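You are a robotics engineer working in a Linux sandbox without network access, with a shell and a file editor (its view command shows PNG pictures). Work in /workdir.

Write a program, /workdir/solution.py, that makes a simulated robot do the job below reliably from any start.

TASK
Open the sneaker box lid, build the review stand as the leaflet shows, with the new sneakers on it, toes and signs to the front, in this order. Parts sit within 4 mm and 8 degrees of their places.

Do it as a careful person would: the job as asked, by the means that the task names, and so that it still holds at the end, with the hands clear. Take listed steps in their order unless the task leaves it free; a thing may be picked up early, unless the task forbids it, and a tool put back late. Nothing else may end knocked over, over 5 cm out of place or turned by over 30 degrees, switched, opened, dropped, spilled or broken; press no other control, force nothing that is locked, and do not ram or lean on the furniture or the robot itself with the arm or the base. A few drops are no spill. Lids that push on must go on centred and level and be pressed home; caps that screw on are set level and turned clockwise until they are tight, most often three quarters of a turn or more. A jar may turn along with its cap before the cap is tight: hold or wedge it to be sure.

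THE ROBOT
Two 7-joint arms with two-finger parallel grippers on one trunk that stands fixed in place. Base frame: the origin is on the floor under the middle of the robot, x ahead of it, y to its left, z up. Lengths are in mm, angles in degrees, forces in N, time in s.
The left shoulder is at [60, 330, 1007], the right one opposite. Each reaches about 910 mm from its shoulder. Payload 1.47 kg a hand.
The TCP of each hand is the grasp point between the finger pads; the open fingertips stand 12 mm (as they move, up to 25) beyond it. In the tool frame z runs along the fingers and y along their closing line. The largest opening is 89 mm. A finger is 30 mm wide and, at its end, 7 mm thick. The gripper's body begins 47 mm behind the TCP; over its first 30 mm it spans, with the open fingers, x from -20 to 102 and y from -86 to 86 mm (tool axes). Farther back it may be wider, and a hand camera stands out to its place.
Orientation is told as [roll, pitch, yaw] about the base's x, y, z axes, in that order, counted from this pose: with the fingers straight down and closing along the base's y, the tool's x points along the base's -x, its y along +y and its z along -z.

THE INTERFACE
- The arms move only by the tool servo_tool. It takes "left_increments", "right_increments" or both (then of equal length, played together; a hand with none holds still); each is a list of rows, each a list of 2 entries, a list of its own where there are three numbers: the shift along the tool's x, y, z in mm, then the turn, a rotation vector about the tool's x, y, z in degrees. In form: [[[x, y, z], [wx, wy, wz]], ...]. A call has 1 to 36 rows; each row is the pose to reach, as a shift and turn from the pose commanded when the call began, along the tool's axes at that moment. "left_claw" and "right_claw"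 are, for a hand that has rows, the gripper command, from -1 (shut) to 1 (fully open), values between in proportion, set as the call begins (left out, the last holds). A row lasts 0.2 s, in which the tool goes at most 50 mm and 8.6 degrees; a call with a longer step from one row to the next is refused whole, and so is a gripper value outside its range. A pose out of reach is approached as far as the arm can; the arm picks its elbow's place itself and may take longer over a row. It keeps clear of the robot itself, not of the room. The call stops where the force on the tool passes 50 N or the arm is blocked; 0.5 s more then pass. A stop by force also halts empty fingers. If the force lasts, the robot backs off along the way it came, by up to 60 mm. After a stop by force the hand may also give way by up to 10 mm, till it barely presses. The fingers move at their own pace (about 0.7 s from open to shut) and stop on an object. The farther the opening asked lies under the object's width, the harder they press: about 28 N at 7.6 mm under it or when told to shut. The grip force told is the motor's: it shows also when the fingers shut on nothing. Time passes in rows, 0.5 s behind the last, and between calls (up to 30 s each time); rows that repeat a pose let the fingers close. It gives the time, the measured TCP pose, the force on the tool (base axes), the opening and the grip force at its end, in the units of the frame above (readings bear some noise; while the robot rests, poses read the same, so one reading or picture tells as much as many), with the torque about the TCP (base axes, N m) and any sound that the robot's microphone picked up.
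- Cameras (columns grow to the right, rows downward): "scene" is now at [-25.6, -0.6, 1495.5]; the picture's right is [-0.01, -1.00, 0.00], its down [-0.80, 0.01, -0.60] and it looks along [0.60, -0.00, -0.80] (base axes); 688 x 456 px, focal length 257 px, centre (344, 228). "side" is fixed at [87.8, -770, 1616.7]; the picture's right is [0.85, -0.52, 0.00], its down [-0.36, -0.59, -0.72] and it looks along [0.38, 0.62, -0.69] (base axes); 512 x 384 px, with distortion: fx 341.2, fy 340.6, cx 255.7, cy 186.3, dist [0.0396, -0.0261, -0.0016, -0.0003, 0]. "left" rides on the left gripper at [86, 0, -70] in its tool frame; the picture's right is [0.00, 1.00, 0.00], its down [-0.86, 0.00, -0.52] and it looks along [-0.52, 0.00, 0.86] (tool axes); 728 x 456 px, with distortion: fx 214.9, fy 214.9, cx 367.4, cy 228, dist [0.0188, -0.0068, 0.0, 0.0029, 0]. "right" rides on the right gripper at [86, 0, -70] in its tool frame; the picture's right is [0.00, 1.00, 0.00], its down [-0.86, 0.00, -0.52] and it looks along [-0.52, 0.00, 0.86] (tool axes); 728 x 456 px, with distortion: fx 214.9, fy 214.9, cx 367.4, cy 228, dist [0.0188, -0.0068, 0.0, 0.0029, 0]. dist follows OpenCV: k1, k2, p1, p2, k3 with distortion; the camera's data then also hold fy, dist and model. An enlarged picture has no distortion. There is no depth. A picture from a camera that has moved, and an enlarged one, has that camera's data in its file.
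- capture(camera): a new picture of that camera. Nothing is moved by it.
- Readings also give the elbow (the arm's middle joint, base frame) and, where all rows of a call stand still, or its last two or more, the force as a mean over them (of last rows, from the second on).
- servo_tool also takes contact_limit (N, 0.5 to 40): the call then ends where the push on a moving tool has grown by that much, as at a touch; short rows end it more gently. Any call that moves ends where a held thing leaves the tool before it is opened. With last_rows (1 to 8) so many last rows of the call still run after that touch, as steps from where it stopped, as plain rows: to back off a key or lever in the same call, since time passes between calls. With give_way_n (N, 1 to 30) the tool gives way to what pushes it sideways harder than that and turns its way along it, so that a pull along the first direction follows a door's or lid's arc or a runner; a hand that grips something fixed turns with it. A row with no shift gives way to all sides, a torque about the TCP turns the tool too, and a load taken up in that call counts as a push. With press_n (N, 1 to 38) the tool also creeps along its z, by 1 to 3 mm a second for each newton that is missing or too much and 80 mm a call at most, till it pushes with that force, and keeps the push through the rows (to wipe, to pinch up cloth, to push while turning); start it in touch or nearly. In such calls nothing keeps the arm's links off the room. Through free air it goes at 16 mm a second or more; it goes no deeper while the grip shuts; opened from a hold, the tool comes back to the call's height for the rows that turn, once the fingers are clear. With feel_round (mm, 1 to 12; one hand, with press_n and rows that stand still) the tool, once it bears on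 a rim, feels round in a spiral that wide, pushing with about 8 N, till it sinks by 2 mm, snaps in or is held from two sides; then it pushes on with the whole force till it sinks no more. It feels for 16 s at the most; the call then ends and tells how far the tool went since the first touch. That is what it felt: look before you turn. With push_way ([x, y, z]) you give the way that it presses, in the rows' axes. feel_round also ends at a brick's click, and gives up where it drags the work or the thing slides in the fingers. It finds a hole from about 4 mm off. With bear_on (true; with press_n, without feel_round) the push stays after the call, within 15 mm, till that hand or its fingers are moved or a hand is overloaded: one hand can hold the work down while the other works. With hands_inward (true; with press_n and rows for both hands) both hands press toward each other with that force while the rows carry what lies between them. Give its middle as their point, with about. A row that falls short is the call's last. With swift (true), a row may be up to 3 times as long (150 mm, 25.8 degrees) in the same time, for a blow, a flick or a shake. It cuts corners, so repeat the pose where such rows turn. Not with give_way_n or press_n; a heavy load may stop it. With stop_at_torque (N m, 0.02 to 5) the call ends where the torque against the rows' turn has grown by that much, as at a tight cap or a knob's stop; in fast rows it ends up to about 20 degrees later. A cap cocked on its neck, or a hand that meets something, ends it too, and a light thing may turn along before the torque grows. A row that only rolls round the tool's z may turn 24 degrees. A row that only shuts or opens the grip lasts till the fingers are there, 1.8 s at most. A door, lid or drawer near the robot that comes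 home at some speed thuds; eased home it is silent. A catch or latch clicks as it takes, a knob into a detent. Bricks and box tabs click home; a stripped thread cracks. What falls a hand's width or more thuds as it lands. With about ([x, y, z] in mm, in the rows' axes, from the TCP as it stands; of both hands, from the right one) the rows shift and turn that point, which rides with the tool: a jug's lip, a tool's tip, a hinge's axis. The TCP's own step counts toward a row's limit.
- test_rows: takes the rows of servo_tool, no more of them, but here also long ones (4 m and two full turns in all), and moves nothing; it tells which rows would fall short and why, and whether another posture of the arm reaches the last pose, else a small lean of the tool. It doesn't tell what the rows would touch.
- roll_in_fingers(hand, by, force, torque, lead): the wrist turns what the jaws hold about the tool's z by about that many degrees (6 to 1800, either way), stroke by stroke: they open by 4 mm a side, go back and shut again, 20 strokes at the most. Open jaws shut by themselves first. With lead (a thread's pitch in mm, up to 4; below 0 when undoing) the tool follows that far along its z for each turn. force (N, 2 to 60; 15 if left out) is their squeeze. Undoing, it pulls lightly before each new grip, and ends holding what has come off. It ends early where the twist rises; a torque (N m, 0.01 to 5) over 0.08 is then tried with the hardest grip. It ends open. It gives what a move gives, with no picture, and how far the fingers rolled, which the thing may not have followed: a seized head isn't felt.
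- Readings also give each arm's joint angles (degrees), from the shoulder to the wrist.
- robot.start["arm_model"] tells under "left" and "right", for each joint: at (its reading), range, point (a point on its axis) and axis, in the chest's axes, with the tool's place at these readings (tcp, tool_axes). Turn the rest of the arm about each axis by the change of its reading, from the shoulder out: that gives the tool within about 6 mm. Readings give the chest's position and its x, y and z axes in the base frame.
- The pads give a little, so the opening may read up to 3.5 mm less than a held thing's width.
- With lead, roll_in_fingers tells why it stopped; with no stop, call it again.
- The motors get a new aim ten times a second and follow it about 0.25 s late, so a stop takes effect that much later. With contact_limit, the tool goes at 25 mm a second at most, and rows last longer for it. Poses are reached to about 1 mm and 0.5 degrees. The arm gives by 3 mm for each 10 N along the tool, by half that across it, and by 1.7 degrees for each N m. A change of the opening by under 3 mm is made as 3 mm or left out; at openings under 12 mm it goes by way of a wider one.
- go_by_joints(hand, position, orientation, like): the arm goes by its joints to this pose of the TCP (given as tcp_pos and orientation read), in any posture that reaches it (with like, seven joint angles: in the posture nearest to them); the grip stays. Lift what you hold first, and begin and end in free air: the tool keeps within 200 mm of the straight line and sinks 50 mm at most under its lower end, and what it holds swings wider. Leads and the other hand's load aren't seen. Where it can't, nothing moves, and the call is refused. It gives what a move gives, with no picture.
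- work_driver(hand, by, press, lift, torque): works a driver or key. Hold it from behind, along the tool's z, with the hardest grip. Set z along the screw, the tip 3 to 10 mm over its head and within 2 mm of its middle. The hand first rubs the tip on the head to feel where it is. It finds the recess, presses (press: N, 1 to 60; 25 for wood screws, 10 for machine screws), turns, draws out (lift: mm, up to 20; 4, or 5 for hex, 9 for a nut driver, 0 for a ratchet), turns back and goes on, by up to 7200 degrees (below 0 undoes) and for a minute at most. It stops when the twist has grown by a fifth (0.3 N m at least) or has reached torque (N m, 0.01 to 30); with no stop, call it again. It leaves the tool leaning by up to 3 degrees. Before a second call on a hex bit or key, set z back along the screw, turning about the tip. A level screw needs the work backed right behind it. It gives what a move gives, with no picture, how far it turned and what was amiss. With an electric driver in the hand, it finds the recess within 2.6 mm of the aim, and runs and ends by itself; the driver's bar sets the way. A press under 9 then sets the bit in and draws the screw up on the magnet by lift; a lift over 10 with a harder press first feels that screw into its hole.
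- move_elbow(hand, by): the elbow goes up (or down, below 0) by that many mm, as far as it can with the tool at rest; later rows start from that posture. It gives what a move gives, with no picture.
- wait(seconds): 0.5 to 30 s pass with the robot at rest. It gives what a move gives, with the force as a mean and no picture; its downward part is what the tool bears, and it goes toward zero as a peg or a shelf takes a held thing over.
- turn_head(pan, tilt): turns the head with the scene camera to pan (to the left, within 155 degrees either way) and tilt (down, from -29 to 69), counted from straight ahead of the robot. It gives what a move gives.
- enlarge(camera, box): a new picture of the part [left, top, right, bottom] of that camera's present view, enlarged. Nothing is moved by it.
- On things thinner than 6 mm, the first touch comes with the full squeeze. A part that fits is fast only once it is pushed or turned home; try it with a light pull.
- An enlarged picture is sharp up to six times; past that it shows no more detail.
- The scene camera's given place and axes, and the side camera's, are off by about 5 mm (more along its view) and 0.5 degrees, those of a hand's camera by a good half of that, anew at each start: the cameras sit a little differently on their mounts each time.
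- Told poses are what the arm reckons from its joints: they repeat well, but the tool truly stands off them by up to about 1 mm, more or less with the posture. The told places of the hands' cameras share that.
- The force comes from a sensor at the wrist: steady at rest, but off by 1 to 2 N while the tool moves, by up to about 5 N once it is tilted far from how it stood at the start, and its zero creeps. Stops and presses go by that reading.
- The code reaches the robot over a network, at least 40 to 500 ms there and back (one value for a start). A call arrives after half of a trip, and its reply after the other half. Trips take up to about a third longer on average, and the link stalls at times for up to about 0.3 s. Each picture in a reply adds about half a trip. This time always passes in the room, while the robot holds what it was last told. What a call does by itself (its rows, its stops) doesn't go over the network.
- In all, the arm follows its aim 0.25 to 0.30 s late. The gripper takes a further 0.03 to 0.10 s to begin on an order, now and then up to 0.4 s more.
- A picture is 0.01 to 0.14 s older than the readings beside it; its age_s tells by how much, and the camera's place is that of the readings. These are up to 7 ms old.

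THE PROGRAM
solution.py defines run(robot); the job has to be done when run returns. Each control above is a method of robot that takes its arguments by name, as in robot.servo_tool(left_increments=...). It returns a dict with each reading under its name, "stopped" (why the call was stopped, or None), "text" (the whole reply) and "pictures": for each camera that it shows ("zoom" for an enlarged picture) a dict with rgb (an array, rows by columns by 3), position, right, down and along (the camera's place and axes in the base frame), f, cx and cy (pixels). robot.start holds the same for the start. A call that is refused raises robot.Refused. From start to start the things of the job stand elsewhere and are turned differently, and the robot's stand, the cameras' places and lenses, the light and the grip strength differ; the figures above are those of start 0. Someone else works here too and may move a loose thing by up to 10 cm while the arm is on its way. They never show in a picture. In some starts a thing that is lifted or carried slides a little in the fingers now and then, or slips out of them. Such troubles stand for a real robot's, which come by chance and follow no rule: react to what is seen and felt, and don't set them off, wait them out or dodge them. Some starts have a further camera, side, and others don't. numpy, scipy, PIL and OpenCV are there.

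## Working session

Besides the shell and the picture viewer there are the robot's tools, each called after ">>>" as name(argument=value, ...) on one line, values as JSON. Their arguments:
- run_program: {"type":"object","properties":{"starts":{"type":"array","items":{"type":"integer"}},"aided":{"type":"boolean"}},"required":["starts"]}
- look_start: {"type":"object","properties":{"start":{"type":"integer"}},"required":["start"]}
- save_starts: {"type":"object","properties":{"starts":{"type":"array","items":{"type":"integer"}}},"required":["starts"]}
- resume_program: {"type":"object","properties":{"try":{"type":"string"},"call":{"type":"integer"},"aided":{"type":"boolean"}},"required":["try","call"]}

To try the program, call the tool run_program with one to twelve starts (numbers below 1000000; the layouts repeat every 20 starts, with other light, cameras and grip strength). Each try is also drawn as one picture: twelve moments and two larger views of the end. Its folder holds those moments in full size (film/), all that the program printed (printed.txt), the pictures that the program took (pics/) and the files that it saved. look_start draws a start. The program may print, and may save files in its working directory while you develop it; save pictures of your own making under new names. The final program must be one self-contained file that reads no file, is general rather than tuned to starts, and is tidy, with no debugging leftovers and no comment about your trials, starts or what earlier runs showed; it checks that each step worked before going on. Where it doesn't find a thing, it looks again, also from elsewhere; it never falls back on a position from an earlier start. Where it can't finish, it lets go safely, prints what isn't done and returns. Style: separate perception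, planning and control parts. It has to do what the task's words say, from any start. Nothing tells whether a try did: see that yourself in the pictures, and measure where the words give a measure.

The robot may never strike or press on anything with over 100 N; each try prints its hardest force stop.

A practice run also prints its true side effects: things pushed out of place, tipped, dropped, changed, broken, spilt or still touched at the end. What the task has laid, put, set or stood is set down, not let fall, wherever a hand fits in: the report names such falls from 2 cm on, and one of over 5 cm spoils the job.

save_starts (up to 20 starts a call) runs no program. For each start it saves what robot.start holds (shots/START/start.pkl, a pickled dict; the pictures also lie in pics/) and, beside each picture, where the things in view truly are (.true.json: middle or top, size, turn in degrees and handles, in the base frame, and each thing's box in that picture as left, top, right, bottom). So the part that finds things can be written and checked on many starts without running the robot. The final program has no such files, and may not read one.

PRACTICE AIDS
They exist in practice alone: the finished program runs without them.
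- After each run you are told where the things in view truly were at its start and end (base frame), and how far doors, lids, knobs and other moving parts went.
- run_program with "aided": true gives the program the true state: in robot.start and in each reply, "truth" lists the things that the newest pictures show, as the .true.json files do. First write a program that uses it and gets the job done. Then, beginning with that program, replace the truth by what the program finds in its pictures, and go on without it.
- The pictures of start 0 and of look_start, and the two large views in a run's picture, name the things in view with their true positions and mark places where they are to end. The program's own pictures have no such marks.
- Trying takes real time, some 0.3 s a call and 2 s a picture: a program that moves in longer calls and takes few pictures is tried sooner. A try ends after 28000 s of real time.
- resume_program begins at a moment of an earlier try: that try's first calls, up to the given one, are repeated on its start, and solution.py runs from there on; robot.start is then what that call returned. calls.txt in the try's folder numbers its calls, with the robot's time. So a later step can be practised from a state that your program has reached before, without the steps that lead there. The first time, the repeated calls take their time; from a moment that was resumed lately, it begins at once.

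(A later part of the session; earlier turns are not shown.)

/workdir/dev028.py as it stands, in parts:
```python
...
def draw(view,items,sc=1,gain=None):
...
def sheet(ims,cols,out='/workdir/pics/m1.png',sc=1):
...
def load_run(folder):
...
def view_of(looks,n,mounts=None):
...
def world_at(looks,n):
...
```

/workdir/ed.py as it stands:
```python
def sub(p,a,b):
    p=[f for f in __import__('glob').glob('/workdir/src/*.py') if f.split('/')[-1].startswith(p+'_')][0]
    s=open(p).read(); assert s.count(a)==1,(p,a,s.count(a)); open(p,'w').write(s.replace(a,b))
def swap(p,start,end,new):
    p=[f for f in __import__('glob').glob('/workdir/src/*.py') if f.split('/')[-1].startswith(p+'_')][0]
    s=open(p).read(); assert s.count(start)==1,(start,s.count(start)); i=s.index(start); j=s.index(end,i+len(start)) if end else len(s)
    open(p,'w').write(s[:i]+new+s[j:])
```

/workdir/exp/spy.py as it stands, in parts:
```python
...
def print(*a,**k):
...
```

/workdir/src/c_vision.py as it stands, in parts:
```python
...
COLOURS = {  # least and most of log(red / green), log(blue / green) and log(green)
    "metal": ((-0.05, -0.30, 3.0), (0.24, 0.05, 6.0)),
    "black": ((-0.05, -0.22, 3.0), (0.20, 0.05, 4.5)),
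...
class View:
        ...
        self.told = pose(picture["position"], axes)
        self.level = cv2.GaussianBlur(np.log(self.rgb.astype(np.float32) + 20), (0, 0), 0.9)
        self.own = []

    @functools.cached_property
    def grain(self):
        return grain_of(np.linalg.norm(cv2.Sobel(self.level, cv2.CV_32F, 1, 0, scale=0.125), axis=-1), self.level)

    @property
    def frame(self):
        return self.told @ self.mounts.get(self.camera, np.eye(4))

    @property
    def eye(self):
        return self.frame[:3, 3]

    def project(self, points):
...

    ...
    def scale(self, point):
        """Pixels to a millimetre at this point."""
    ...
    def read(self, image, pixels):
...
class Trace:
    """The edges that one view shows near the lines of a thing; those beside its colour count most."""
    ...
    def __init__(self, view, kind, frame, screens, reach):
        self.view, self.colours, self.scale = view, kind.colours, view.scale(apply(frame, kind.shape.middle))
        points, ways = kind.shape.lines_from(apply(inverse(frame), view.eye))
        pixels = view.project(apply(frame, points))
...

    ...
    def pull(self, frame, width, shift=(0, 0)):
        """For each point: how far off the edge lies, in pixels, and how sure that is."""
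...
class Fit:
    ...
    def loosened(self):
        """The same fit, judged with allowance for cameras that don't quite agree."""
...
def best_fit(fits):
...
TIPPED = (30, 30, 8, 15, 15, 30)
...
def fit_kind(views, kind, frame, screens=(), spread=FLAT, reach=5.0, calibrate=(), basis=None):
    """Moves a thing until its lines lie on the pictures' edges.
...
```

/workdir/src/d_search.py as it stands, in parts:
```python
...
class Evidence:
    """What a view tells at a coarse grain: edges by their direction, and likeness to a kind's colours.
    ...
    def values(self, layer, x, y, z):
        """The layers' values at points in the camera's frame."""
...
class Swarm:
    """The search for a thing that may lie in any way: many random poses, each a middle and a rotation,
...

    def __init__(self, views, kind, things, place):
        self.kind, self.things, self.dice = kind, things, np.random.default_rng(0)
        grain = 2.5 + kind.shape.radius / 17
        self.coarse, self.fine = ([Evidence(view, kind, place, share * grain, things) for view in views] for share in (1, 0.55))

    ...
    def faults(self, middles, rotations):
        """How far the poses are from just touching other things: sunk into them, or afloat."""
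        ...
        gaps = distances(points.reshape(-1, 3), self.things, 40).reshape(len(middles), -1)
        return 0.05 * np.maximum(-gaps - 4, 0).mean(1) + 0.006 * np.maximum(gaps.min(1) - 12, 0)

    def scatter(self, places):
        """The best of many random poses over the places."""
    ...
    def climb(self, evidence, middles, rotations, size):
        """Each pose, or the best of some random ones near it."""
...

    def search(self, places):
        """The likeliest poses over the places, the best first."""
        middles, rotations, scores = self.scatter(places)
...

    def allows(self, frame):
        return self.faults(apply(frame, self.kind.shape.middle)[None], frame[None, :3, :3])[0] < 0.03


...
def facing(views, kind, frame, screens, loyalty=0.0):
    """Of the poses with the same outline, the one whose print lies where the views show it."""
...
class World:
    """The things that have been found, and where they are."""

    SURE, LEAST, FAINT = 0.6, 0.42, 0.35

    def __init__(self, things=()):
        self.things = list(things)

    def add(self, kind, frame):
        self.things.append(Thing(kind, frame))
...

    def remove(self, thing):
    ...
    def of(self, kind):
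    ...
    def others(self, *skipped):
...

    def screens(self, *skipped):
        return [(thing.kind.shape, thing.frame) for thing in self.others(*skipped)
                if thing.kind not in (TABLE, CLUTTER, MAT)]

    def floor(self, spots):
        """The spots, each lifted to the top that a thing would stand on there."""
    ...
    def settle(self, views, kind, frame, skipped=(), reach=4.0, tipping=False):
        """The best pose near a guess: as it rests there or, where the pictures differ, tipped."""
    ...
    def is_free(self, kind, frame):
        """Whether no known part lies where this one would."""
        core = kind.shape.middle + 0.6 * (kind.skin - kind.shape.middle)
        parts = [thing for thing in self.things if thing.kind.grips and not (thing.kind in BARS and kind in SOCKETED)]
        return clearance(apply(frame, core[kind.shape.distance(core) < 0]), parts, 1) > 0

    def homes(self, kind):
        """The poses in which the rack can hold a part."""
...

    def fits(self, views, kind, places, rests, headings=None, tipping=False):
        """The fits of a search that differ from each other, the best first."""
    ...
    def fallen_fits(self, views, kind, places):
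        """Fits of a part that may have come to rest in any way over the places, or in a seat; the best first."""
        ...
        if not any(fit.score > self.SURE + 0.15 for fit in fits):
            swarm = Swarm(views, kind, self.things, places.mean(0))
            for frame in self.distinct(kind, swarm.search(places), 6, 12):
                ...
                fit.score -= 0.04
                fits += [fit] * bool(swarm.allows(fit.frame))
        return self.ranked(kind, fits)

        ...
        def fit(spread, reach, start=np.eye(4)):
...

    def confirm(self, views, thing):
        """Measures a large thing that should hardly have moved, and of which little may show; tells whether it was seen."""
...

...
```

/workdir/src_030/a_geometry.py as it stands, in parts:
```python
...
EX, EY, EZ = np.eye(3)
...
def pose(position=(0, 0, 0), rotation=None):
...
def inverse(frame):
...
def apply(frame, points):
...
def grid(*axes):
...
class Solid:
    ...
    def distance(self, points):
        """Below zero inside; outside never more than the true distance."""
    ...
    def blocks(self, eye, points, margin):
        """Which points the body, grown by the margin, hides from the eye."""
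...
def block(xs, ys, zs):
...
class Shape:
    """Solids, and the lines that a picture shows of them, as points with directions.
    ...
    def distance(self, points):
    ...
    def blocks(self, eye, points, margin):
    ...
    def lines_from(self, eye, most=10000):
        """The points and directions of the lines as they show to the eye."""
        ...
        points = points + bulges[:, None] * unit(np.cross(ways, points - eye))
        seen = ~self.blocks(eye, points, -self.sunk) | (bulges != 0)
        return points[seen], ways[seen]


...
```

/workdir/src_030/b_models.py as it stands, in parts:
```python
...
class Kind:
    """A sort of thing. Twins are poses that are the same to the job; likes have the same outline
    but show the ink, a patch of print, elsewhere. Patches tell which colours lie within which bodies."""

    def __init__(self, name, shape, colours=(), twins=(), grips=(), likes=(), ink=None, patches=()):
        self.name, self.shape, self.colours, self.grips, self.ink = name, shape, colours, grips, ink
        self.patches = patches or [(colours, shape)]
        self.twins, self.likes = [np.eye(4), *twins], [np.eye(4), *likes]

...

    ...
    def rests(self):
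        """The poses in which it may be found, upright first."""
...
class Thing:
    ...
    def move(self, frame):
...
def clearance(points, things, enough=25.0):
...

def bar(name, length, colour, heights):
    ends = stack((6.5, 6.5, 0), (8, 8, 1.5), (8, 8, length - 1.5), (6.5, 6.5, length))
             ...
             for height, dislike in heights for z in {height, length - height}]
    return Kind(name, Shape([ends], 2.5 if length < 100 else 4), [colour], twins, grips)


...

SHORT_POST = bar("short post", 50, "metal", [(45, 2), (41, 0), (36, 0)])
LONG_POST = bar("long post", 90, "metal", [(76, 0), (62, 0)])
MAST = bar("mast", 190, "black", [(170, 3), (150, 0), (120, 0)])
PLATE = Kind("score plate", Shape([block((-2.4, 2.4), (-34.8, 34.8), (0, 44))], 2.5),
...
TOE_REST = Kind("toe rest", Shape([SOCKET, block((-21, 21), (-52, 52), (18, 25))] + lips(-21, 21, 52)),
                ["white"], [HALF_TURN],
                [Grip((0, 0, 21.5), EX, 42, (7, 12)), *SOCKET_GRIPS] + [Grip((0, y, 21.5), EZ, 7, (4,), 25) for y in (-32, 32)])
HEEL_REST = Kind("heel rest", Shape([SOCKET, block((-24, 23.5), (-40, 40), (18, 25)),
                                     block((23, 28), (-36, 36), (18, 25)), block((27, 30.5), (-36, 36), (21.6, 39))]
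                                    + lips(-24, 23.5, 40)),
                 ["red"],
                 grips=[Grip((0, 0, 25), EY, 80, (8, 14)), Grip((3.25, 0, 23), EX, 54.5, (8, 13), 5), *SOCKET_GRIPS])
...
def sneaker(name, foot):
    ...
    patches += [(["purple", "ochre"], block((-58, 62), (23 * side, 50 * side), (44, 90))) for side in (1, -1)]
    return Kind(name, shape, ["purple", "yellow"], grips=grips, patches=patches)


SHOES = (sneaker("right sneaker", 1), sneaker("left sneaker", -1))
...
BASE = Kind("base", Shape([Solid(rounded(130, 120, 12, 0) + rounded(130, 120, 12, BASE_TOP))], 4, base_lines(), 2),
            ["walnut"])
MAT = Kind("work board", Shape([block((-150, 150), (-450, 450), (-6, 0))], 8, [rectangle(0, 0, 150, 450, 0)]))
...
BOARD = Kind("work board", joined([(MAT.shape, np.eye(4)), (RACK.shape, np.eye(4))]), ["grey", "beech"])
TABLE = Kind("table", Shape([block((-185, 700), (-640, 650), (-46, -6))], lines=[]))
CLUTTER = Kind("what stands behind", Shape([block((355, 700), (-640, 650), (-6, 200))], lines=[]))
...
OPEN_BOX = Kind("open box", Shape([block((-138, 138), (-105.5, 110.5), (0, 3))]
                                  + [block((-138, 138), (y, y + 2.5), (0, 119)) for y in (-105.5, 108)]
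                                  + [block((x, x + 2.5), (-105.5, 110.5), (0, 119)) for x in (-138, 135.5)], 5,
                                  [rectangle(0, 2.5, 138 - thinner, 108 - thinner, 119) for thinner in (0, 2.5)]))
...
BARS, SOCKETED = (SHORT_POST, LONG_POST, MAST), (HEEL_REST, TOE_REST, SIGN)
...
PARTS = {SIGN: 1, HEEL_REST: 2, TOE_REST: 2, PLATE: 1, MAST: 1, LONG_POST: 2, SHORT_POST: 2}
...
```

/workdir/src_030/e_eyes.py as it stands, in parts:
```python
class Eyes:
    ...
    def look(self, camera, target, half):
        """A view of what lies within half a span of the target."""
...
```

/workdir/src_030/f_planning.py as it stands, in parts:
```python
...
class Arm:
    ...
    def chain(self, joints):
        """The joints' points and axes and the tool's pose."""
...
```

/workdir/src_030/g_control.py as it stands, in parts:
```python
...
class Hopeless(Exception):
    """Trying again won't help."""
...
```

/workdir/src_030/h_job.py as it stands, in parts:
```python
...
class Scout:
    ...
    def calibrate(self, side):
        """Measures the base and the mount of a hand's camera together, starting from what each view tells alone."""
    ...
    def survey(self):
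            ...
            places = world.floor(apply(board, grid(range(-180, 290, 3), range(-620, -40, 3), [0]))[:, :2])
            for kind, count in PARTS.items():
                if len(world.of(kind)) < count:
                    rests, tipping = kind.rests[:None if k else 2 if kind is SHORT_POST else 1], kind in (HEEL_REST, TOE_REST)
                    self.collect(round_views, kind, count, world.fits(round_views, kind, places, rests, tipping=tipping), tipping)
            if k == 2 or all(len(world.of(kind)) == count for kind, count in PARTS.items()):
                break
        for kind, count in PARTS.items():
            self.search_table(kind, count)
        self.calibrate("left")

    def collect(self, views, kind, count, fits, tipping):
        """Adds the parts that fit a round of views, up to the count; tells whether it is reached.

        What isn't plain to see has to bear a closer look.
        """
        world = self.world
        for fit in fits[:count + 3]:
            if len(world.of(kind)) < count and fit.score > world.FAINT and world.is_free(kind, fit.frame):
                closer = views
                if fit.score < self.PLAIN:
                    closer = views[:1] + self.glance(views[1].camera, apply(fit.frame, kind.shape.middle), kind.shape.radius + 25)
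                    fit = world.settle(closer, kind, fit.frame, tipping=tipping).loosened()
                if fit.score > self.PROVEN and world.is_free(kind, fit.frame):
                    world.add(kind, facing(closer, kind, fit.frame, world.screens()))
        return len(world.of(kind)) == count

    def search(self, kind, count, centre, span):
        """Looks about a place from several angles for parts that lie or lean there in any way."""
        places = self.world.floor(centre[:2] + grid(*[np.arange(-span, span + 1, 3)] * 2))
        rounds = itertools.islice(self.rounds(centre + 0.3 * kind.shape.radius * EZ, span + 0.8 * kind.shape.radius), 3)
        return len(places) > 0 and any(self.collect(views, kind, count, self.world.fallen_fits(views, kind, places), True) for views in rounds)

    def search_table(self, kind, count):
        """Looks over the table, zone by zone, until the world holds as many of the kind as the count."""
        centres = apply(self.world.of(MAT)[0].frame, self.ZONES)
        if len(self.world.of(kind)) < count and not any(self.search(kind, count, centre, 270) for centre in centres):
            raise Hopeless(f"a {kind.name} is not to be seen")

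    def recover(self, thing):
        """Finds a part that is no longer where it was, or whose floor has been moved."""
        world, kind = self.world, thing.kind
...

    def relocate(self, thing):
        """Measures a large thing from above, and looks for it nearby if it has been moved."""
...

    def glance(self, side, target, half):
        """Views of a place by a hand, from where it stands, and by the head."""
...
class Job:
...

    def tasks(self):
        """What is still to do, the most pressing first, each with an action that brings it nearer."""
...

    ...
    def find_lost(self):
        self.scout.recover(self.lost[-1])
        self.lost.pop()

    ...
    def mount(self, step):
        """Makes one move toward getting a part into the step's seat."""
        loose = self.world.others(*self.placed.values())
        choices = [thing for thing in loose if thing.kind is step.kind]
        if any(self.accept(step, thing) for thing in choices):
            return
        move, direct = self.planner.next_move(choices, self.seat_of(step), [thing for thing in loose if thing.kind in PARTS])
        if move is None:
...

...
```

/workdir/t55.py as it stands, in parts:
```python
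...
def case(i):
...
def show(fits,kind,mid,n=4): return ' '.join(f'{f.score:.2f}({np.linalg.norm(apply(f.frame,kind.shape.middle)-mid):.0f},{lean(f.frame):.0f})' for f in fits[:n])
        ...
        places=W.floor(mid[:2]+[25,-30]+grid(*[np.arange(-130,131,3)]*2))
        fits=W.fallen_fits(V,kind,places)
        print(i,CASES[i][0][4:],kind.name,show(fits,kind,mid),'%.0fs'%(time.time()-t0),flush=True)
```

View /workdir/pics/m1.png

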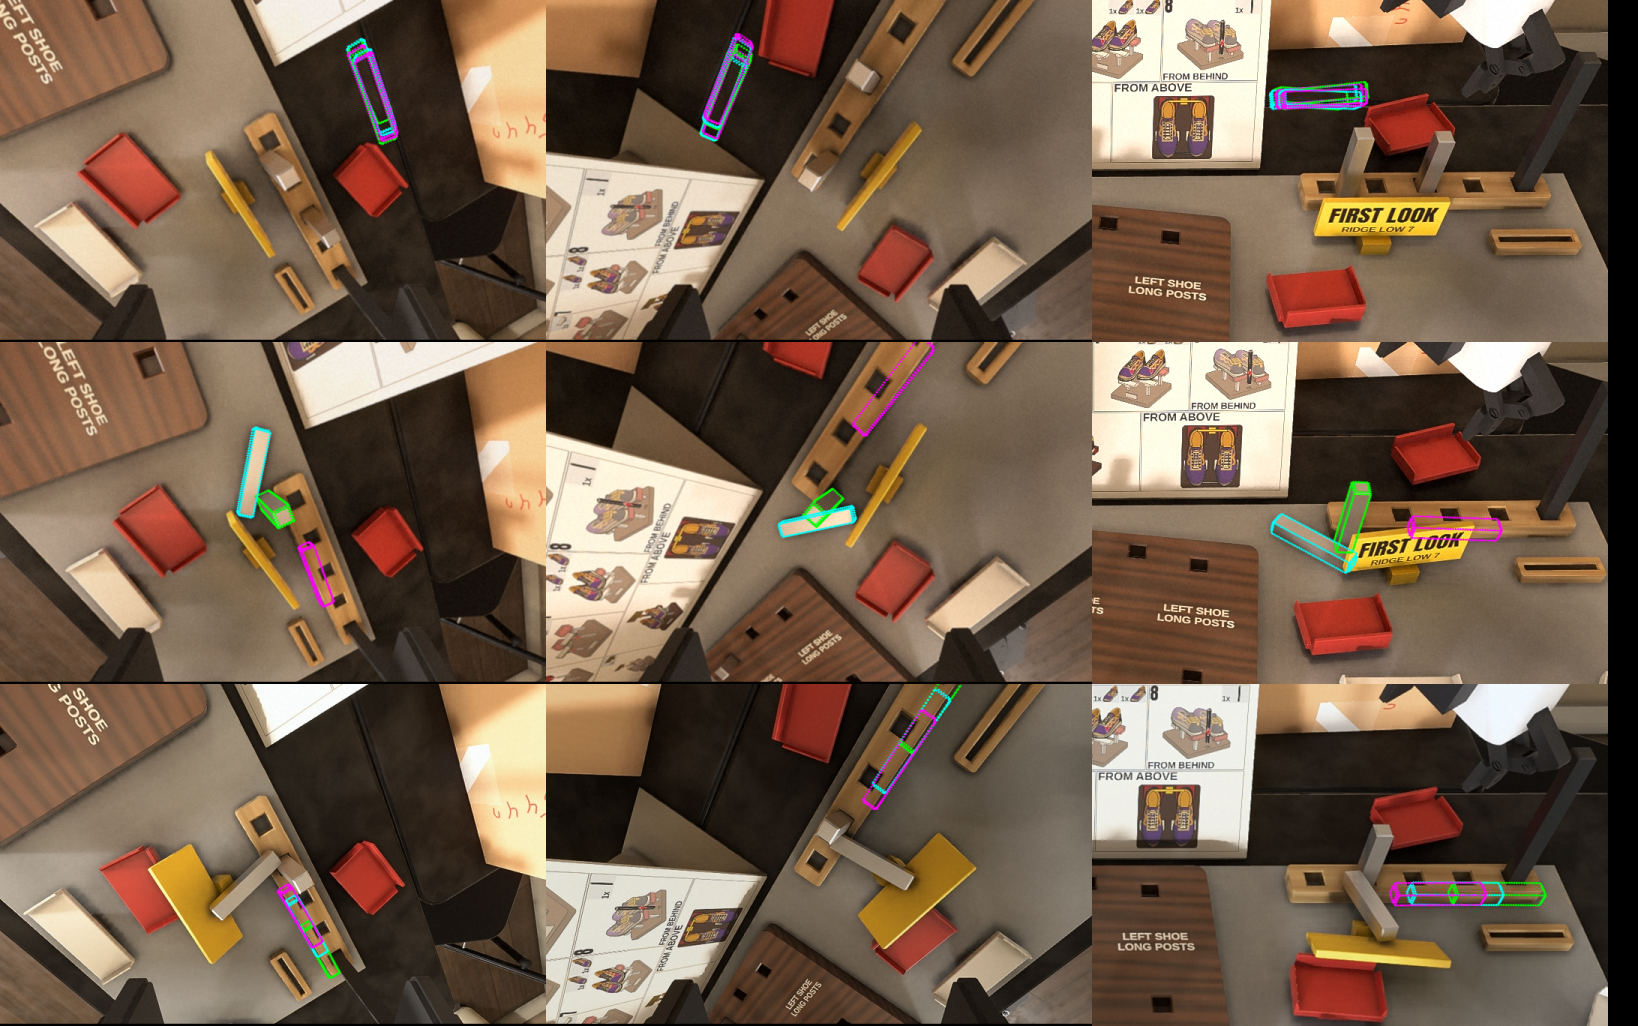

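```bash
cd /workdir && python3 - <<'E'
from ed import *
sub('b','''TABLE = Kind("table", Shape([block((-185, 700), (-640, 650), (-46, -6))], lines=[]))''','''TABLE = Kind("table", Shape([block((-185, 700), (-640, 650), (-46, -6))], 8, [[(x, -640, -6), (x, 650, -6)] for x in (-180, 234, 240)]))''')
sub('b','''    return Kind(name, Shape([ends], 2.5 if length < 100 else 4), [colour], twins, grips)''','''    return Kind(name, Shape([ends], 2.5 if length < 100 else 4), colours, twins, grips, patches=[(colours[:1], ends)])''')
sub('b','def bar(name, length, colour, heights):','def bar(name, length, colours, heights):')
sub('b','50, "metal"','50, ["metal", "black"]'); sub('b','90, "metal"','90, ["metal", "black"]'); sub('b','190, "black"','190, ["black"]')
sub('c','"metal": ((-0.05, -0.30, 3.0)','"metal": ((-0.05, -0.30, 4.4)')
sub('d','''        """Whether no known part lies where this one would."""
        core = kind.shape.middle + 0.6 * (kind.skin - kind.shape.middle)
        parts = [thing for thing in self.things if thing.kind.grips and not (thing.kind in BARS and kind in SOCKETED)]
        return clearance(apply(frame, core[kind.shape.distance(core) < 0]), parts, 1) > 0''','''        """Whether no known thing lies where this one would."""
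        shape, fixtures = kind.shape, [thing for thing in self.things if not thing.kind.grips]
        core = shape.middle + 0.6 * (kind.skin - shape.middle)
        parts = [thing for thing in self.others(*fixtures) if not (thing.kind in BARS and kind in SOCKETED)]
        return (clearance(apply(frame, core[shape.distance(core) < 0]), parts, 1) > 0
                and clearance(apply(frame, [shape.middle]), fixtures, 50) > -shape.distance(shape.middle) - 3)''')
swap('d','''    def search(self, places):
        """The likeliest poses over the places''','''    def allows(self''','''    def survivors(self, middles, rotations, scores, count):
        """Which poses go on: the best ones, but no near copies and only a few from any one spot."""
        order, radius = np.argsort(self.faults(middles, rotations) - scores), self.kind.shape.radius
        if len(order) < 1000:
            marks = np.c_[middles[order] / radius, 0.5 * rotations[order].reshape(-1, 9)]
            order = order[~np.tril(np.linalg.norm(marks[:, None] - marks, axis=2) < 0.15, -1).any(1)]
        taken, cells = collections.Counter(), map(tuple, middles[order] // radius)
        return order[[taken.update([cell]) or taken[cell] <= count / 12 + 1 for cell in cells]][:count]

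    def search(self, places):
        """The likeliest poses over the places, the best first."""
        middles, rotations, scores = self.scatter(places)
        for k, count in enumerate(self.COUNTS):
            keep = self.survivors(middles, rotations, scores, count)
            middles, rotations, scores = self.climb(self.coarse if k < 6 else self.fine, middles[keep], rotations[keep], 0.85 ** k)
        return [pose(middles[k], rotations[k]) @ pose(-self.kind.shape.middle) for k in self.survivors(middles, rotations, scores, 30)]

''')
sub('d','''                fits += [fit] * bool(swarm.allows(fit.frame))''','''                fits += [fit] * bool(swarm.allows(fit.frame) and self.is_free(kind, fit.frame))''')
E
cat > t56.py <<'E'
from t55 import *
ims=[]
for run,n in (('030_start100',156),('030_start102',154),('030_start108',368),('030_start111',342),('028_start65',None),('028_start69',None)):
    lk=load_run('runs/'+run); n=n or sorted(lk)[7]; v=view_of(lk,n); W=world_at(lk,max(n,sorted(lk)[14])); ims.append(draw(v,[(TABLE.shape,W.of(TABLE)[0].frame)],gain=2))
sheet(ims,3,sc=.75)
E
python3 t56.py; (python3 t55.py 0 1 2 5 9 10 11 15 > o1.txt &  python3 t55.py 3 4 6 7 8 12 13 14 > o2.txt; wait); cat o1.txt o2.txt
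```

```text
0 start100 long post 0.70(1,180) 0.50(19,0) 0.45(147,27) 0.43(9,169) 19s
1 start102 long post 0.38(42,90) 0.32(72,90) 0.31(127,90) 0.29(132,90) 19s
2 start102 title sign 0.28(20,101) 0.28(20,101) 0.27(20,103) 0.26(12,56) 20s
5 start100 long post 0.64(2,90) 0.41(178,148) 0.40(177,105) 0.39(194,16) 17s
9 start100 long post 0.73(1,0) 0.60(49,90) 0.42(170,152) 0.40(149,33) 22s
10 start102 long post 0.79(0,90) 0.42(91,90) 0.41(18,90) 0.36(122,90) 6s
11 start108 long post 0.76(1,0) 0.57(18,0) 0.39(60,90) 0.39(87,90) 5s
15 start111 score plate 0.82(1,90) 0.82(1,90) 0.54(19,90) 0.54(19,90) 8s
3 start100 toe rest 0.30(103,0) 0.27(74,124) 0.24(61,69) 0.24(88,0) 22s
4 start100 toe rest 0.37(50,59) 0.33(103,0) 0.30(50,63) 0.27(63,69) 21s
6 start111 left sneaker 0.36(2,164) 0.30(51,164) 0.28(37,164) 0.27(17,161) 45s
7 start111 left sneaker 0.43(3,164) 0.29(48,25) 0.28(74,164) 0.27(53,164) 34s
8 start76 left sneaker 0.65(2,45) 0.50(138,56) 0.48(138,52) 0.47(139,59) 22s
12 start108 toe rest 0.71(2,9) 0.45(183,46) 0.45(185,43) 0.43(182,44) 12s
13 start108 heel rest 0.74(2,0) 0.52(5,0) 0.49(1,31) 0.44(12,169) 12s
14 start108 score plate 0.79(3,90) 0.79(3,90) 0.78(3,90) 0.78(3,90) 8s
```

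View /workdir/pics/m1.png

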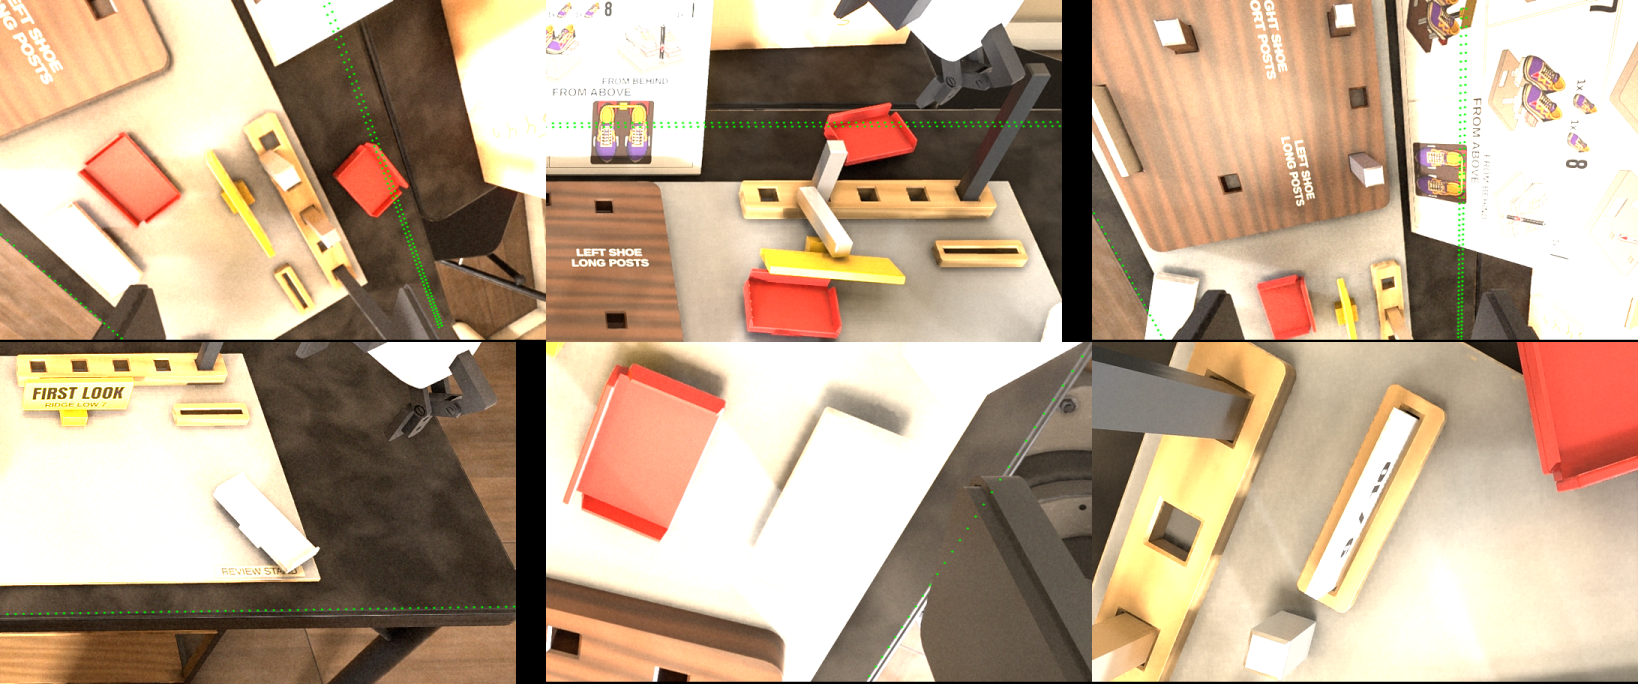

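```bash
cd /workdir && python3 - <<'E'
from ed import *
sub('b','''TABLE = Kind("table", Shape([block((-185, 700), (-640, 650), (-46, -6))], 8, [[(x, -640, -6), (x, 650, -6)] for x in (-180, 234, 240)]))''','''TABLE = Kind("table", Shape([block((-185, 700), (-640, 650), (-46, -6))], lines=[]))''')
E
cat > t56.py <<'E'
from t55 import *
def overlay(v,kind,frame,screens,sc=2):
    t=Trace(v,kind,frame,screens,2); s=t.pull(frame,.8)[1]
    im=cv2.resize(v.rgb[...,::-1],None,fx=sc,fy=sc,interpolation=cv2.INTER_CUBIC)
    for (u,w),q in zip((t.pixels+.5)*sc-.5,s): cv2.circle(im,(int(u*16),int(w*16)),26,(255*(1-q),255*q,0),-1,cv2.LINE_AA,4)
    c=(v.project(apply(frame,kind.shape.middle))*sc).astype(int); h=int(135*t.scale*sc)
    im=cv2.copyMakeBorder(im,h,h,h,h,0)[c[1]:c[1]+2*h,c[0]:c[0]+2*h]
    return cv2.resize(im,(600,600),interpolation=cv2.INTER_AREA)
if __name__=='__main__':
  ims=[]
  for i in (6,7):
    V,W,kind,mid,truth=case(i); places=W.floor(mid[:2]+grid(*[np.arange(-30,31,3)]*2))
    f=W.fits(V,kind,places,kind.rests[1:])[0]; print(show([f],kind,mid)); pickle.dump(f.frame,open(f'pics/up{i}.pkl','wb'))
    ims+=[overlay(v,kind,f.frame,W.screens()) for v in V]
    for v in V:
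        P=apply(f.frame,grid(range(-90,100,10),(-15,0,15),[2])); l=v.read(v.level,v.project(P)[None])[0]; print(np.percentile(np.c_[l[:,0]-l[:,1],l[:,2]-l[:,1],l[:,1]],[15,85],axis=0).ravel())
  sheet(ims,3,sc=.9)
E
python3 t56.py
```

```text
0.36(1,164)
[ 0.21 -0.5   4.93  0.3  -0.34  5.23]
[ 0.24 -0.53  5.07  0.3  -0.39  5.24]
[ 0.27 -0.53  4.97  0.32 -0.47  5.19]
0.43(2,164)
[ 0.2  -0.51  4.92  0.29 -0.29  5.15]
[ 0.23 -0.51  5.01  0.3  -0.39  5.25]
[ 0.27 -0.53  4.96  0.31 -0.46  5.18]
```

View /workdir/pics/m1.png

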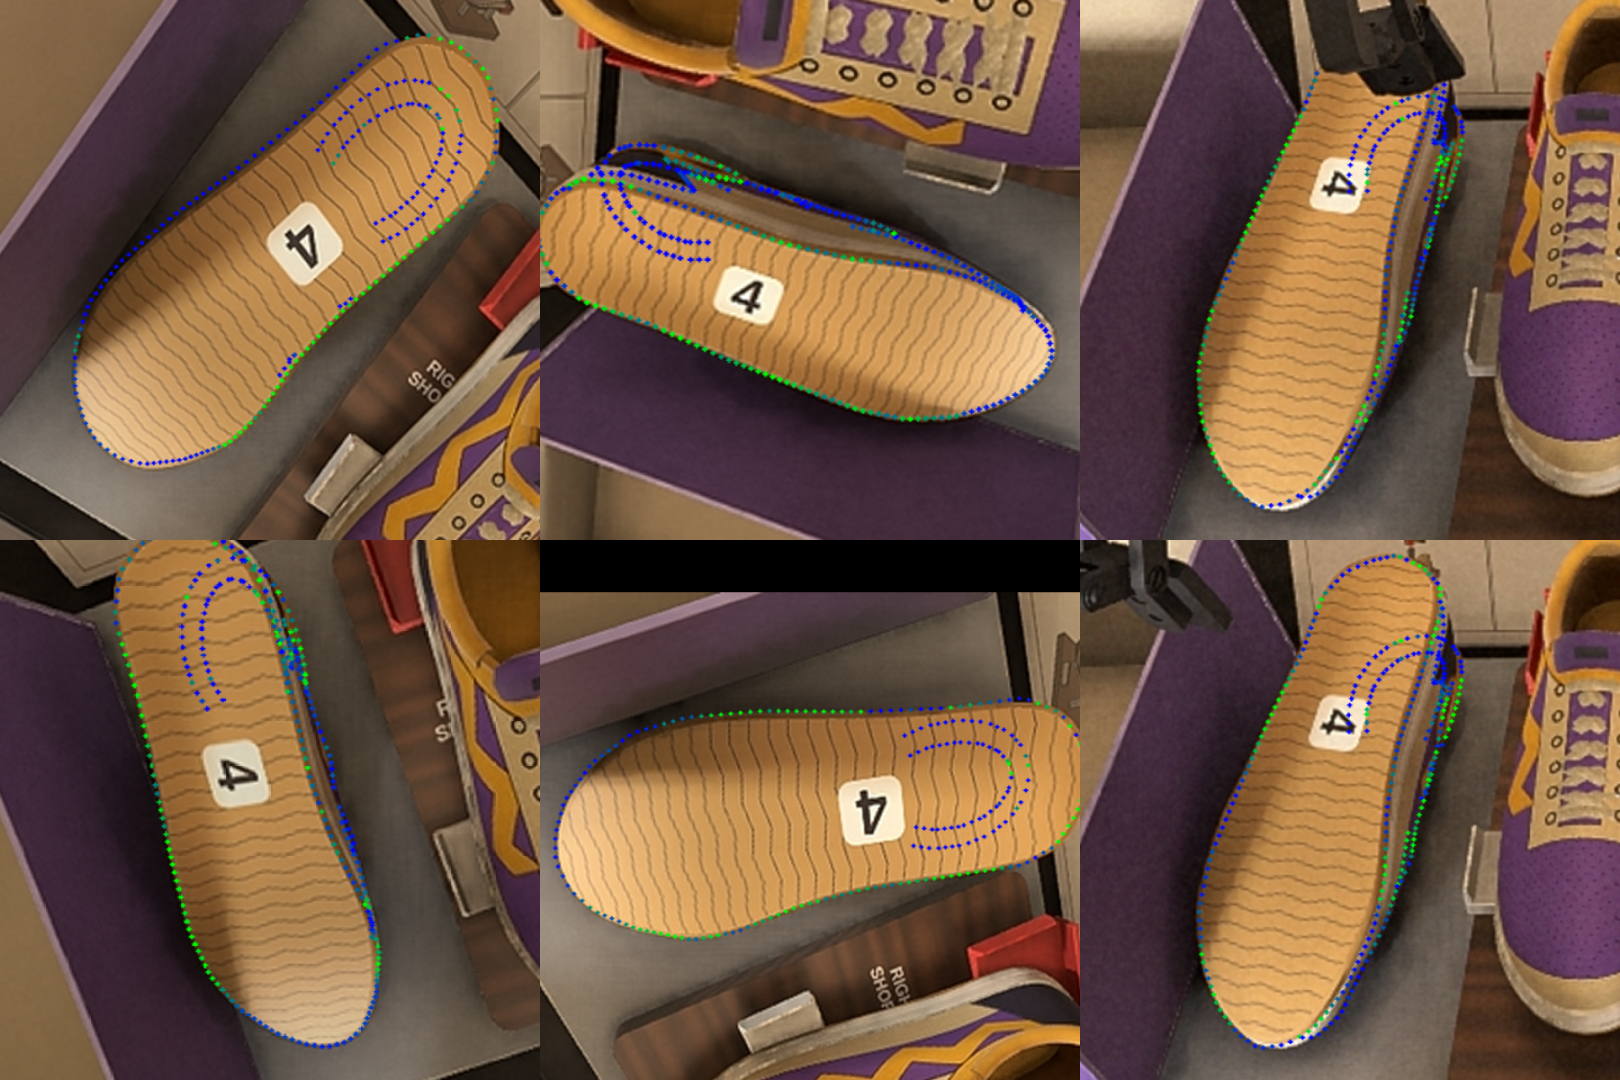

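```bash
cd /workdir && python3 - <<'E'
from ed import *
sub('a','''        seen = ~self.blocks(eye, points, -self.sunk) | (bulges != 0)
        return''','''        seen, tubes = ~self.blocks(eye, points, -self.sunk), bulges != 0
        seen[tubes] = ~self.blocks(eye, points[tubes], -6 * self.sunk)
        return''')
sub('b','''    but show the ink, a patch of print, elsewhere. Patches tell which colours lie within which bodies."""

    def __init__(self, name, shape, colours=(), twins=(), grips=(), likes=(), ink=None, patches=()):
        self.name, self.shape, self.colours, self.grips, self.ink = name, shape, colours, grips, ink
        self.patches = patches or [(colours, shape)]''','''    but show the ink, a patch of print, elsewhere. Patches tell which colours lie within which bodies,
    and the underside which further ones show from below."""

    def __init__(self, name, shape, colours=(), twins=(), grips=(), likes=(), ink=None, patches=(), underside=()):
        self.name, self.shape, self.colours, self.grips, self.ink = name, shape, colours, grips, ink
        self.patches, self.underside = patches or [(colours, shape)], underside''')
sub('b','''    return Kind(name, shape, ["purple", "yellow"], grips=grips, patches=patches)''','''    patches.append((["beech"], block((-95, 110), (-28, 28), (-1, 14))))
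    return Kind(name, shape, ["purple", "yellow"], grips=grips, patches=patches, underside=["beech"])''')
sub('c','''        self.view, self.colours, self.scale = view, kind.colours, view.scale(apply(frame, kind.shape.middle))
        points, ways = kind.shape.lines_from(apply(inverse(frame), view.eye))''','''        eye, self.view, self.scale = apply(inverse(frame), view.eye), view, view.scale(apply(frame, kind.shape.middle))
        self.colours = [*kind.colours, *kind.underside] if eye[2] < 0 else kind.colours
        points, ways = kind.shape.lines_from(eye)''')
# unsure things and mirages
sub('d','''    """The things that have been found, and where they are."""
''','''    """The things that have been found, and where they are.

    The unsure ones may have left their places. Mirages are places where a part was thought to be and could not be had.
    """
''')
sub('d','''        self.things = list(things)

    def add''','''        self.things, self.unsure, self.mirages = list(things), set(), []

    def add''')
sub('d','''    def screens(self, *skipped):
        return [(thing.kind.shape, thing.frame) for thing in self.others(*skipped)
                if thing.kind not in (TABLE, CLUTTER, MAT)]''','''    def known(self, *skipped):
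        return self.others(*skipped, *self.unsure)

    def screens(self, *skipped):
        return [(thing.kind.shape, thing.frame) for thing in self.known(*skipped) if thing.kind not in (TABLE, CLUTTER, MAT)]''')
sub('d','''        parts = [thing for thing in self.others(*fixtures) if not''','''        parts = [thing for thing in self.known(*fixtures) if not''')
sub('d','''swarm = Swarm(views, kind, self.things, places.mean(0))''','''swarm = Swarm(views, kind, self, places.mean(0))''')
sub('d','''    def __init__(self, views, kind, things, place):
        self.kind, self.things, self.dice = kind, things, np.random.default_rng(0)
        grain = 2.5 + kind.shape.radius / 17
        self.coarse, self.fine = ([Evidence(view, kind, place, share * grain, things) for view in views] for share in (1, 0.55))''','''    def __init__(self, views, kind, world, place):
        self.kind, self.things, self.dice = kind, world.known(), np.random.default_rng(0)
        self.leeway, grain = 12 + 20 * (len(world.unsure) > 1), 2.5 + kind.shape.radius / 17
        self.coarse, self.fine = ([Evidence(view, kind, place, share * grain, self.things) for view in views] for share in (1, 0.55))''')
sub('d','''gaps.min(1) - 12, 0)''','''gaps.min(1) - self.leeway, 0)''')
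sub('d','''    def homes(self, kind):''','''    def doubt(self, kind, frame):
        """How much plainer a part has to show here, after mirages on the same spot."""
        middle = apply(frame, kind.shape.middle)
        return min(0.06 * sum(other is kind and np.linalg.norm(spot - middle) < 30 for other, spot in self.mirages), 0.12)

    def homes(self, kind):''')

swap('h','''            for kind, count in PARTS.items():
                if len(world.of(kind)) < count:
                    rests''','''    def relocate(self, thing):''','''            for kind, count in PARTS.items():
                if len(world.of(kind)) < count:
                    rests, tipping = kind.rests[:None if k else 2 if kind is SHORT_POST else 1], kind in (HEEL_REST, TOE_REST)
                    frames = self.proven(round_views, kind, world.fits(round_views, kind, places, rests, tipping=tipping), tipping)
                    for frame in itertools.islice(frames, count - len(world.of(kind))):
                        world.add(kind, frame)
            if k == 2 or all(len(world.of(kind)) == count for kind, count in PARTS.items()):
                break
        for kind, count in PARTS.items():
            while len(world.of(kind)) < count:
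                world.add(kind, self.search_table(kind))
        self.calibrate("left")

    def proven(self, views, kind, fits, tipping):
        """Yields the poses of the fits that lie free, and that are plain to see or else bear a closer look."""
        world = self.world
        for fit in fits[:5]:
            if fit.score > world.FAINT and world.is_free(kind, fit.frame):
                closer, doubt = views, world.doubt(kind, fit.frame) - 0.1 * (kind in SHOES)
                if fit.score < self.PLAIN + doubt:
                    closer = views[:1] + self.glance(views[1].camera, apply(fit.frame, kind.shape.middle), kind.shape.radius + 25)
                    fit = world.settle(closer, kind, fit.frame, tipping=tipping).loosened()
                if fit.score > self.PROVEN + doubt and world.is_free(kind, fit.frame):
                    yield facing(closer, kind, fit.frame, world.screens())

    def search(self, kind, centre, span):
        """Looks about a place from several angles; yields poses of parts that lie or lean there in any way."""
        places = self.world.floor(centre[:2] + grid(*[np.arange(-span, span + 1, 3)] * 2))
        rounds = self.rounds(centre + 0.3 * kind.shape.radius * EZ, span + 0.8 * kind.shape.radius)
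        for views in itertools.islice(rounds, 3 if len(places) else 0):
            yield from self.proven(views, kind, self.world.fallen_fits(views, kind, places), True)

    def search_table(self, kind, first=()):
        """The pose of a part: out of a first search, or else from a look over the table, zone by zone."""
        zones = [self.search(kind, centre, 270) for centre in apply(self.world.of(MAT)[0].frame, self.ZONES)]
        for frame in itertools.chain(first, *zones):
            return frame
        raise Hopeless(f"a {kind.name} is not to be seen")

    def recover(self, thing, loose):
        """Finds a part that is no longer where it was, and the loose ones about it, which it may have struck."""
        world = self.world
        world.unsure = {thing}
        for floor in world.of(BASE) + world.of(OPEN_BOX):
            if clearance(thing.middle[None], [floor], 100) < 100:
                self.relocate(floor)
        near = [other for other in loose if other is not thing and clearance(thing.middle[None], [other], 130) < 130]
        views = next(self.rounds(thing.middle, 200)) if near else []
        struck = [other for other in near if not world.still_there(views, other)]
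        world.unsure.update(struck)
        world.mirages.append((thing.kind, thing.middle))
        thing.frame = self.search_table(thing.kind, self.search(thing.kind, thing.middle, 130))
        world.unsure.remove(thing)
        for other in struck:
            other.frame = next(self.search(other.kind, other.middle, 90), other.frame)
            world.unsure.remove(other)

''')
sub('h','''        self.scout.recover(self.lost[-1])''','''        self.scout.recover(self.lost[-1], self.loose)''')
sub('h','''    def tasks(self):''','''    @property
    def loose(self):
        return [thing for thing in self.world.others(*self.placed.values()) if thing.kind.grips]

    def tasks(self):''')
sub('h','''        loose = self.world.others(*self.placed.values())
        choices = [thing for thing in loose if thing.kind is step.kind]''','''        choices = [thing for thing in self.loose if thing.kind is step.kind]''')
sub('h','''[thing for thing in loose if thing.kind in PARTS])''','''[thing for thing in self.loose if thing.kind in PARTS])''')
sub('d','''    def confirm(self, views, thing):''','''    def still_there(self, views, thing):
        """Whether a part shows about where it was; if so, it is measured anew."""
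        fit = self.settle(views, thing.kind, thing.frame, [thing]).loosened()
        if fit.score > self.SURE - 0.1 * (thing.kind in SHOES):
            thing.move(fit.frame)
        return thing.frame is fit.frame

    def confirm(self, views, thing):''')
E
cat >> t55.py <<'E'
E
python3 - <<'E'
import re
s=open('/workdir/t55.py').read()
s=s.replace("        fits=W.fallen_fits(V,kind,places)\n","""        near=[t for t in W.things if t.kind.grips and clearance(mid[None],[t],130)<130]; sc=[(t.kind.name,round(float(W.settle(V,t.kind,t.frame,[t]).loosened().score),2)) for t in near]
        W.unsure={W.add(kind,pose(mid))}|{t for t in near if not W.still_there(V,t)}
        fits=W.fallen_fits(V,kind,places); print('   ',[q for q in sc if q[1]<.68],len(sc))
""")
open('/workdir/t55.py','w').write(s)
E
(python3 t55.py 0 1 2 5 9 10 11 15 > o1.txt &  python3 t55.py 3 4 6 7 8 12 13 14 > o2.txt; wait); cat o1.txt o2.txt
```

```text
    [] 4
0 start100 long post 0.70(1,180) 0.50(19,0) 0.47(197,138) 0.45(147,153) 14s
    [('title sign', 0.15), ('heel rest', 0.55)] 4
1 start102 long post 0.72(1,102) 0.36(54,74) 0.34(72,90) 0.29(92,90) 12s
    [('heel rest', 0.55)] 3
2 start102 title sign 0.71(1,55) 0.71(1,55) 0.47(16,125) 0.30(27,121) 16s
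    [] 3
5 start100 long post 0.70(2,90) 0.55(6,89) 0.45(162,100) 0.40(178,150) 12s
    [('long post', 0.36)] 4
9 start100 long post 0.73(1,0) 0.67(49,90) 0.37(157,90) 0.35(49,90) 13s
    [('title sign', 0.16), ('heel rest', 0.54)] 2
10 start102 long post 0.79(0,90) 0.42(91,90) 0.41(18,90) 0.36(122,90) 5s
    [('short post', 0.65)] 3
11 start108 long post 0.76(1,0) 0.57(18,0) 0.39(60,90) 0.39(87,90) 5s
    [('long post', 0.67)] 4
15 start111 score plate 0.82(1,90) 0.82(1,90) 0.54(19,90) 0.54(19,90) 6s
    [('toe rest', 0.31)] 4
3 start100 toe rest 0.66(2,80) 0.66(42,0) 0.42(31,0) 0.39(55,69) 17s
    [('score plate', 0.66), ('toe rest', 0.34)] 4
4 start100 toe rest 0.69(2,80) 0.67(42,0) 0.49(43,15) 0.43(29,0) 16s
    [('short post', 0.2), ('short post', 0.2), ('heel rest', 0.56), ('toe rest', 0.48), ('right sneaker', 0.27)] 5
6 start111 left sneaker 0.49(157,3) 0.47(6,162) 0.33(139,164) 0.33(8,153) 29s
    [('short post', 0.2), ('short post', 0.2), ('heel rest', 0.52), ('toe rest', 0.46), ('right sneaker', 0.24)] 5
7 start111 left sneaker 0.52(3,164) 0.50(157,1) 0.35(15,149) 0.29(7,164) 24s
    [] 0
8 start76 left sneaker 0.64(2,45) 0.49(139,59) 0.45(141,66) 0.45(137,49) 15s
    [] 4
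12 start108 toe rest 0.72(2,9) 0.45(4,19) 0.41(12,174) 0.39(177,42) 15s
    [] 4
13 start108 heel rest 0.74(2,0) 0.52(5,0) 0.48(2,31) 0.47(11,169) 15s
    [] 0
14 start108 score plate 0.79(3,90) 0.78(3,90) 0.78(3,90) 0.78(3,90) 10s
```

```bash
cd /workdir && cat > t58.py <<'E'
from t56 import *
V,W,kind,mid,truth=case(7); f=best_fit(fit_kind(V,kind,L('pics/up7.pkl'),W.screens(),TIPPED,r) for r in (2,4)); print(show([f,f.loosened()],kind,mid))
ims=[overlay(v,kind,f.frame,W.screens()) for v in V]
V,W,kind,mid,truth=case(8); places=W.floor(mid[:2]+[25,-30]+grid(*[np.arange(-130,131,3)]*2))
fits=W.fallen_fits(V,kind,places); print(show(fits,kind,mid)); print([(t.kind.name,t.middle) for t in W.things if t.kind in SHOES],[t for t in truth if 'trail' in t['name']])
ims+=[overlay(v,kind,fits[1].frame,W.screens()) for v in V]
sheet(ims,3,sc=.8)
E
python3 t58.py
```

```text
0.54(3,164) 0.55(3,164)
0.64(2,45) 0.49(139,59) 0.45(141,66) 0.45(137,49)
[('right sneaker', array([477.08,  49.59, 827.03]))] [{'name': 'right trail sneaker', 'centre': [477.0, 49.0, 826.0], 'size': [248.0, 87.0, 89.0], 'yaw': 178.0, 'tilt': 0, 'foot_top_z': [782.0, 871.0]}, {'name': 'left trail sneaker', 'centre': [576.0, 239.0, 827.0], 'size': [248.0, 87.0, 89.0], 'yaw': 179.0, 'tilt': 46, 'foot_top_z': [706.0, 948.0]}]Traceback (most recent call last):
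  File "/workdir/t58.py", line 6, in <module>
    ims+=[overlay(v,kind,fits[1].frame,W.screens()) for v in V]
          ~~~~~~~^^^^^^^^^^^^^^^^^^^^^^^^^^^^^^^^^^
  File "/workdir/t56.py", line 8, in overlay
    return cv2.resize(im,(600,600),interpolation=cv2.INTER_AREA)
           ~~~~~~~~~~^^^^^^^^^^^^^^^^^^^^^^^^^^^^^^^^^^^^^^^^^^^
cv2.error: OpenCV(4.12.0) /io/opencv/modules/imgproc/src/resize.cpp:4208: error: (-215:Assertion failed) !ssize.empty() in function 'resize'
```

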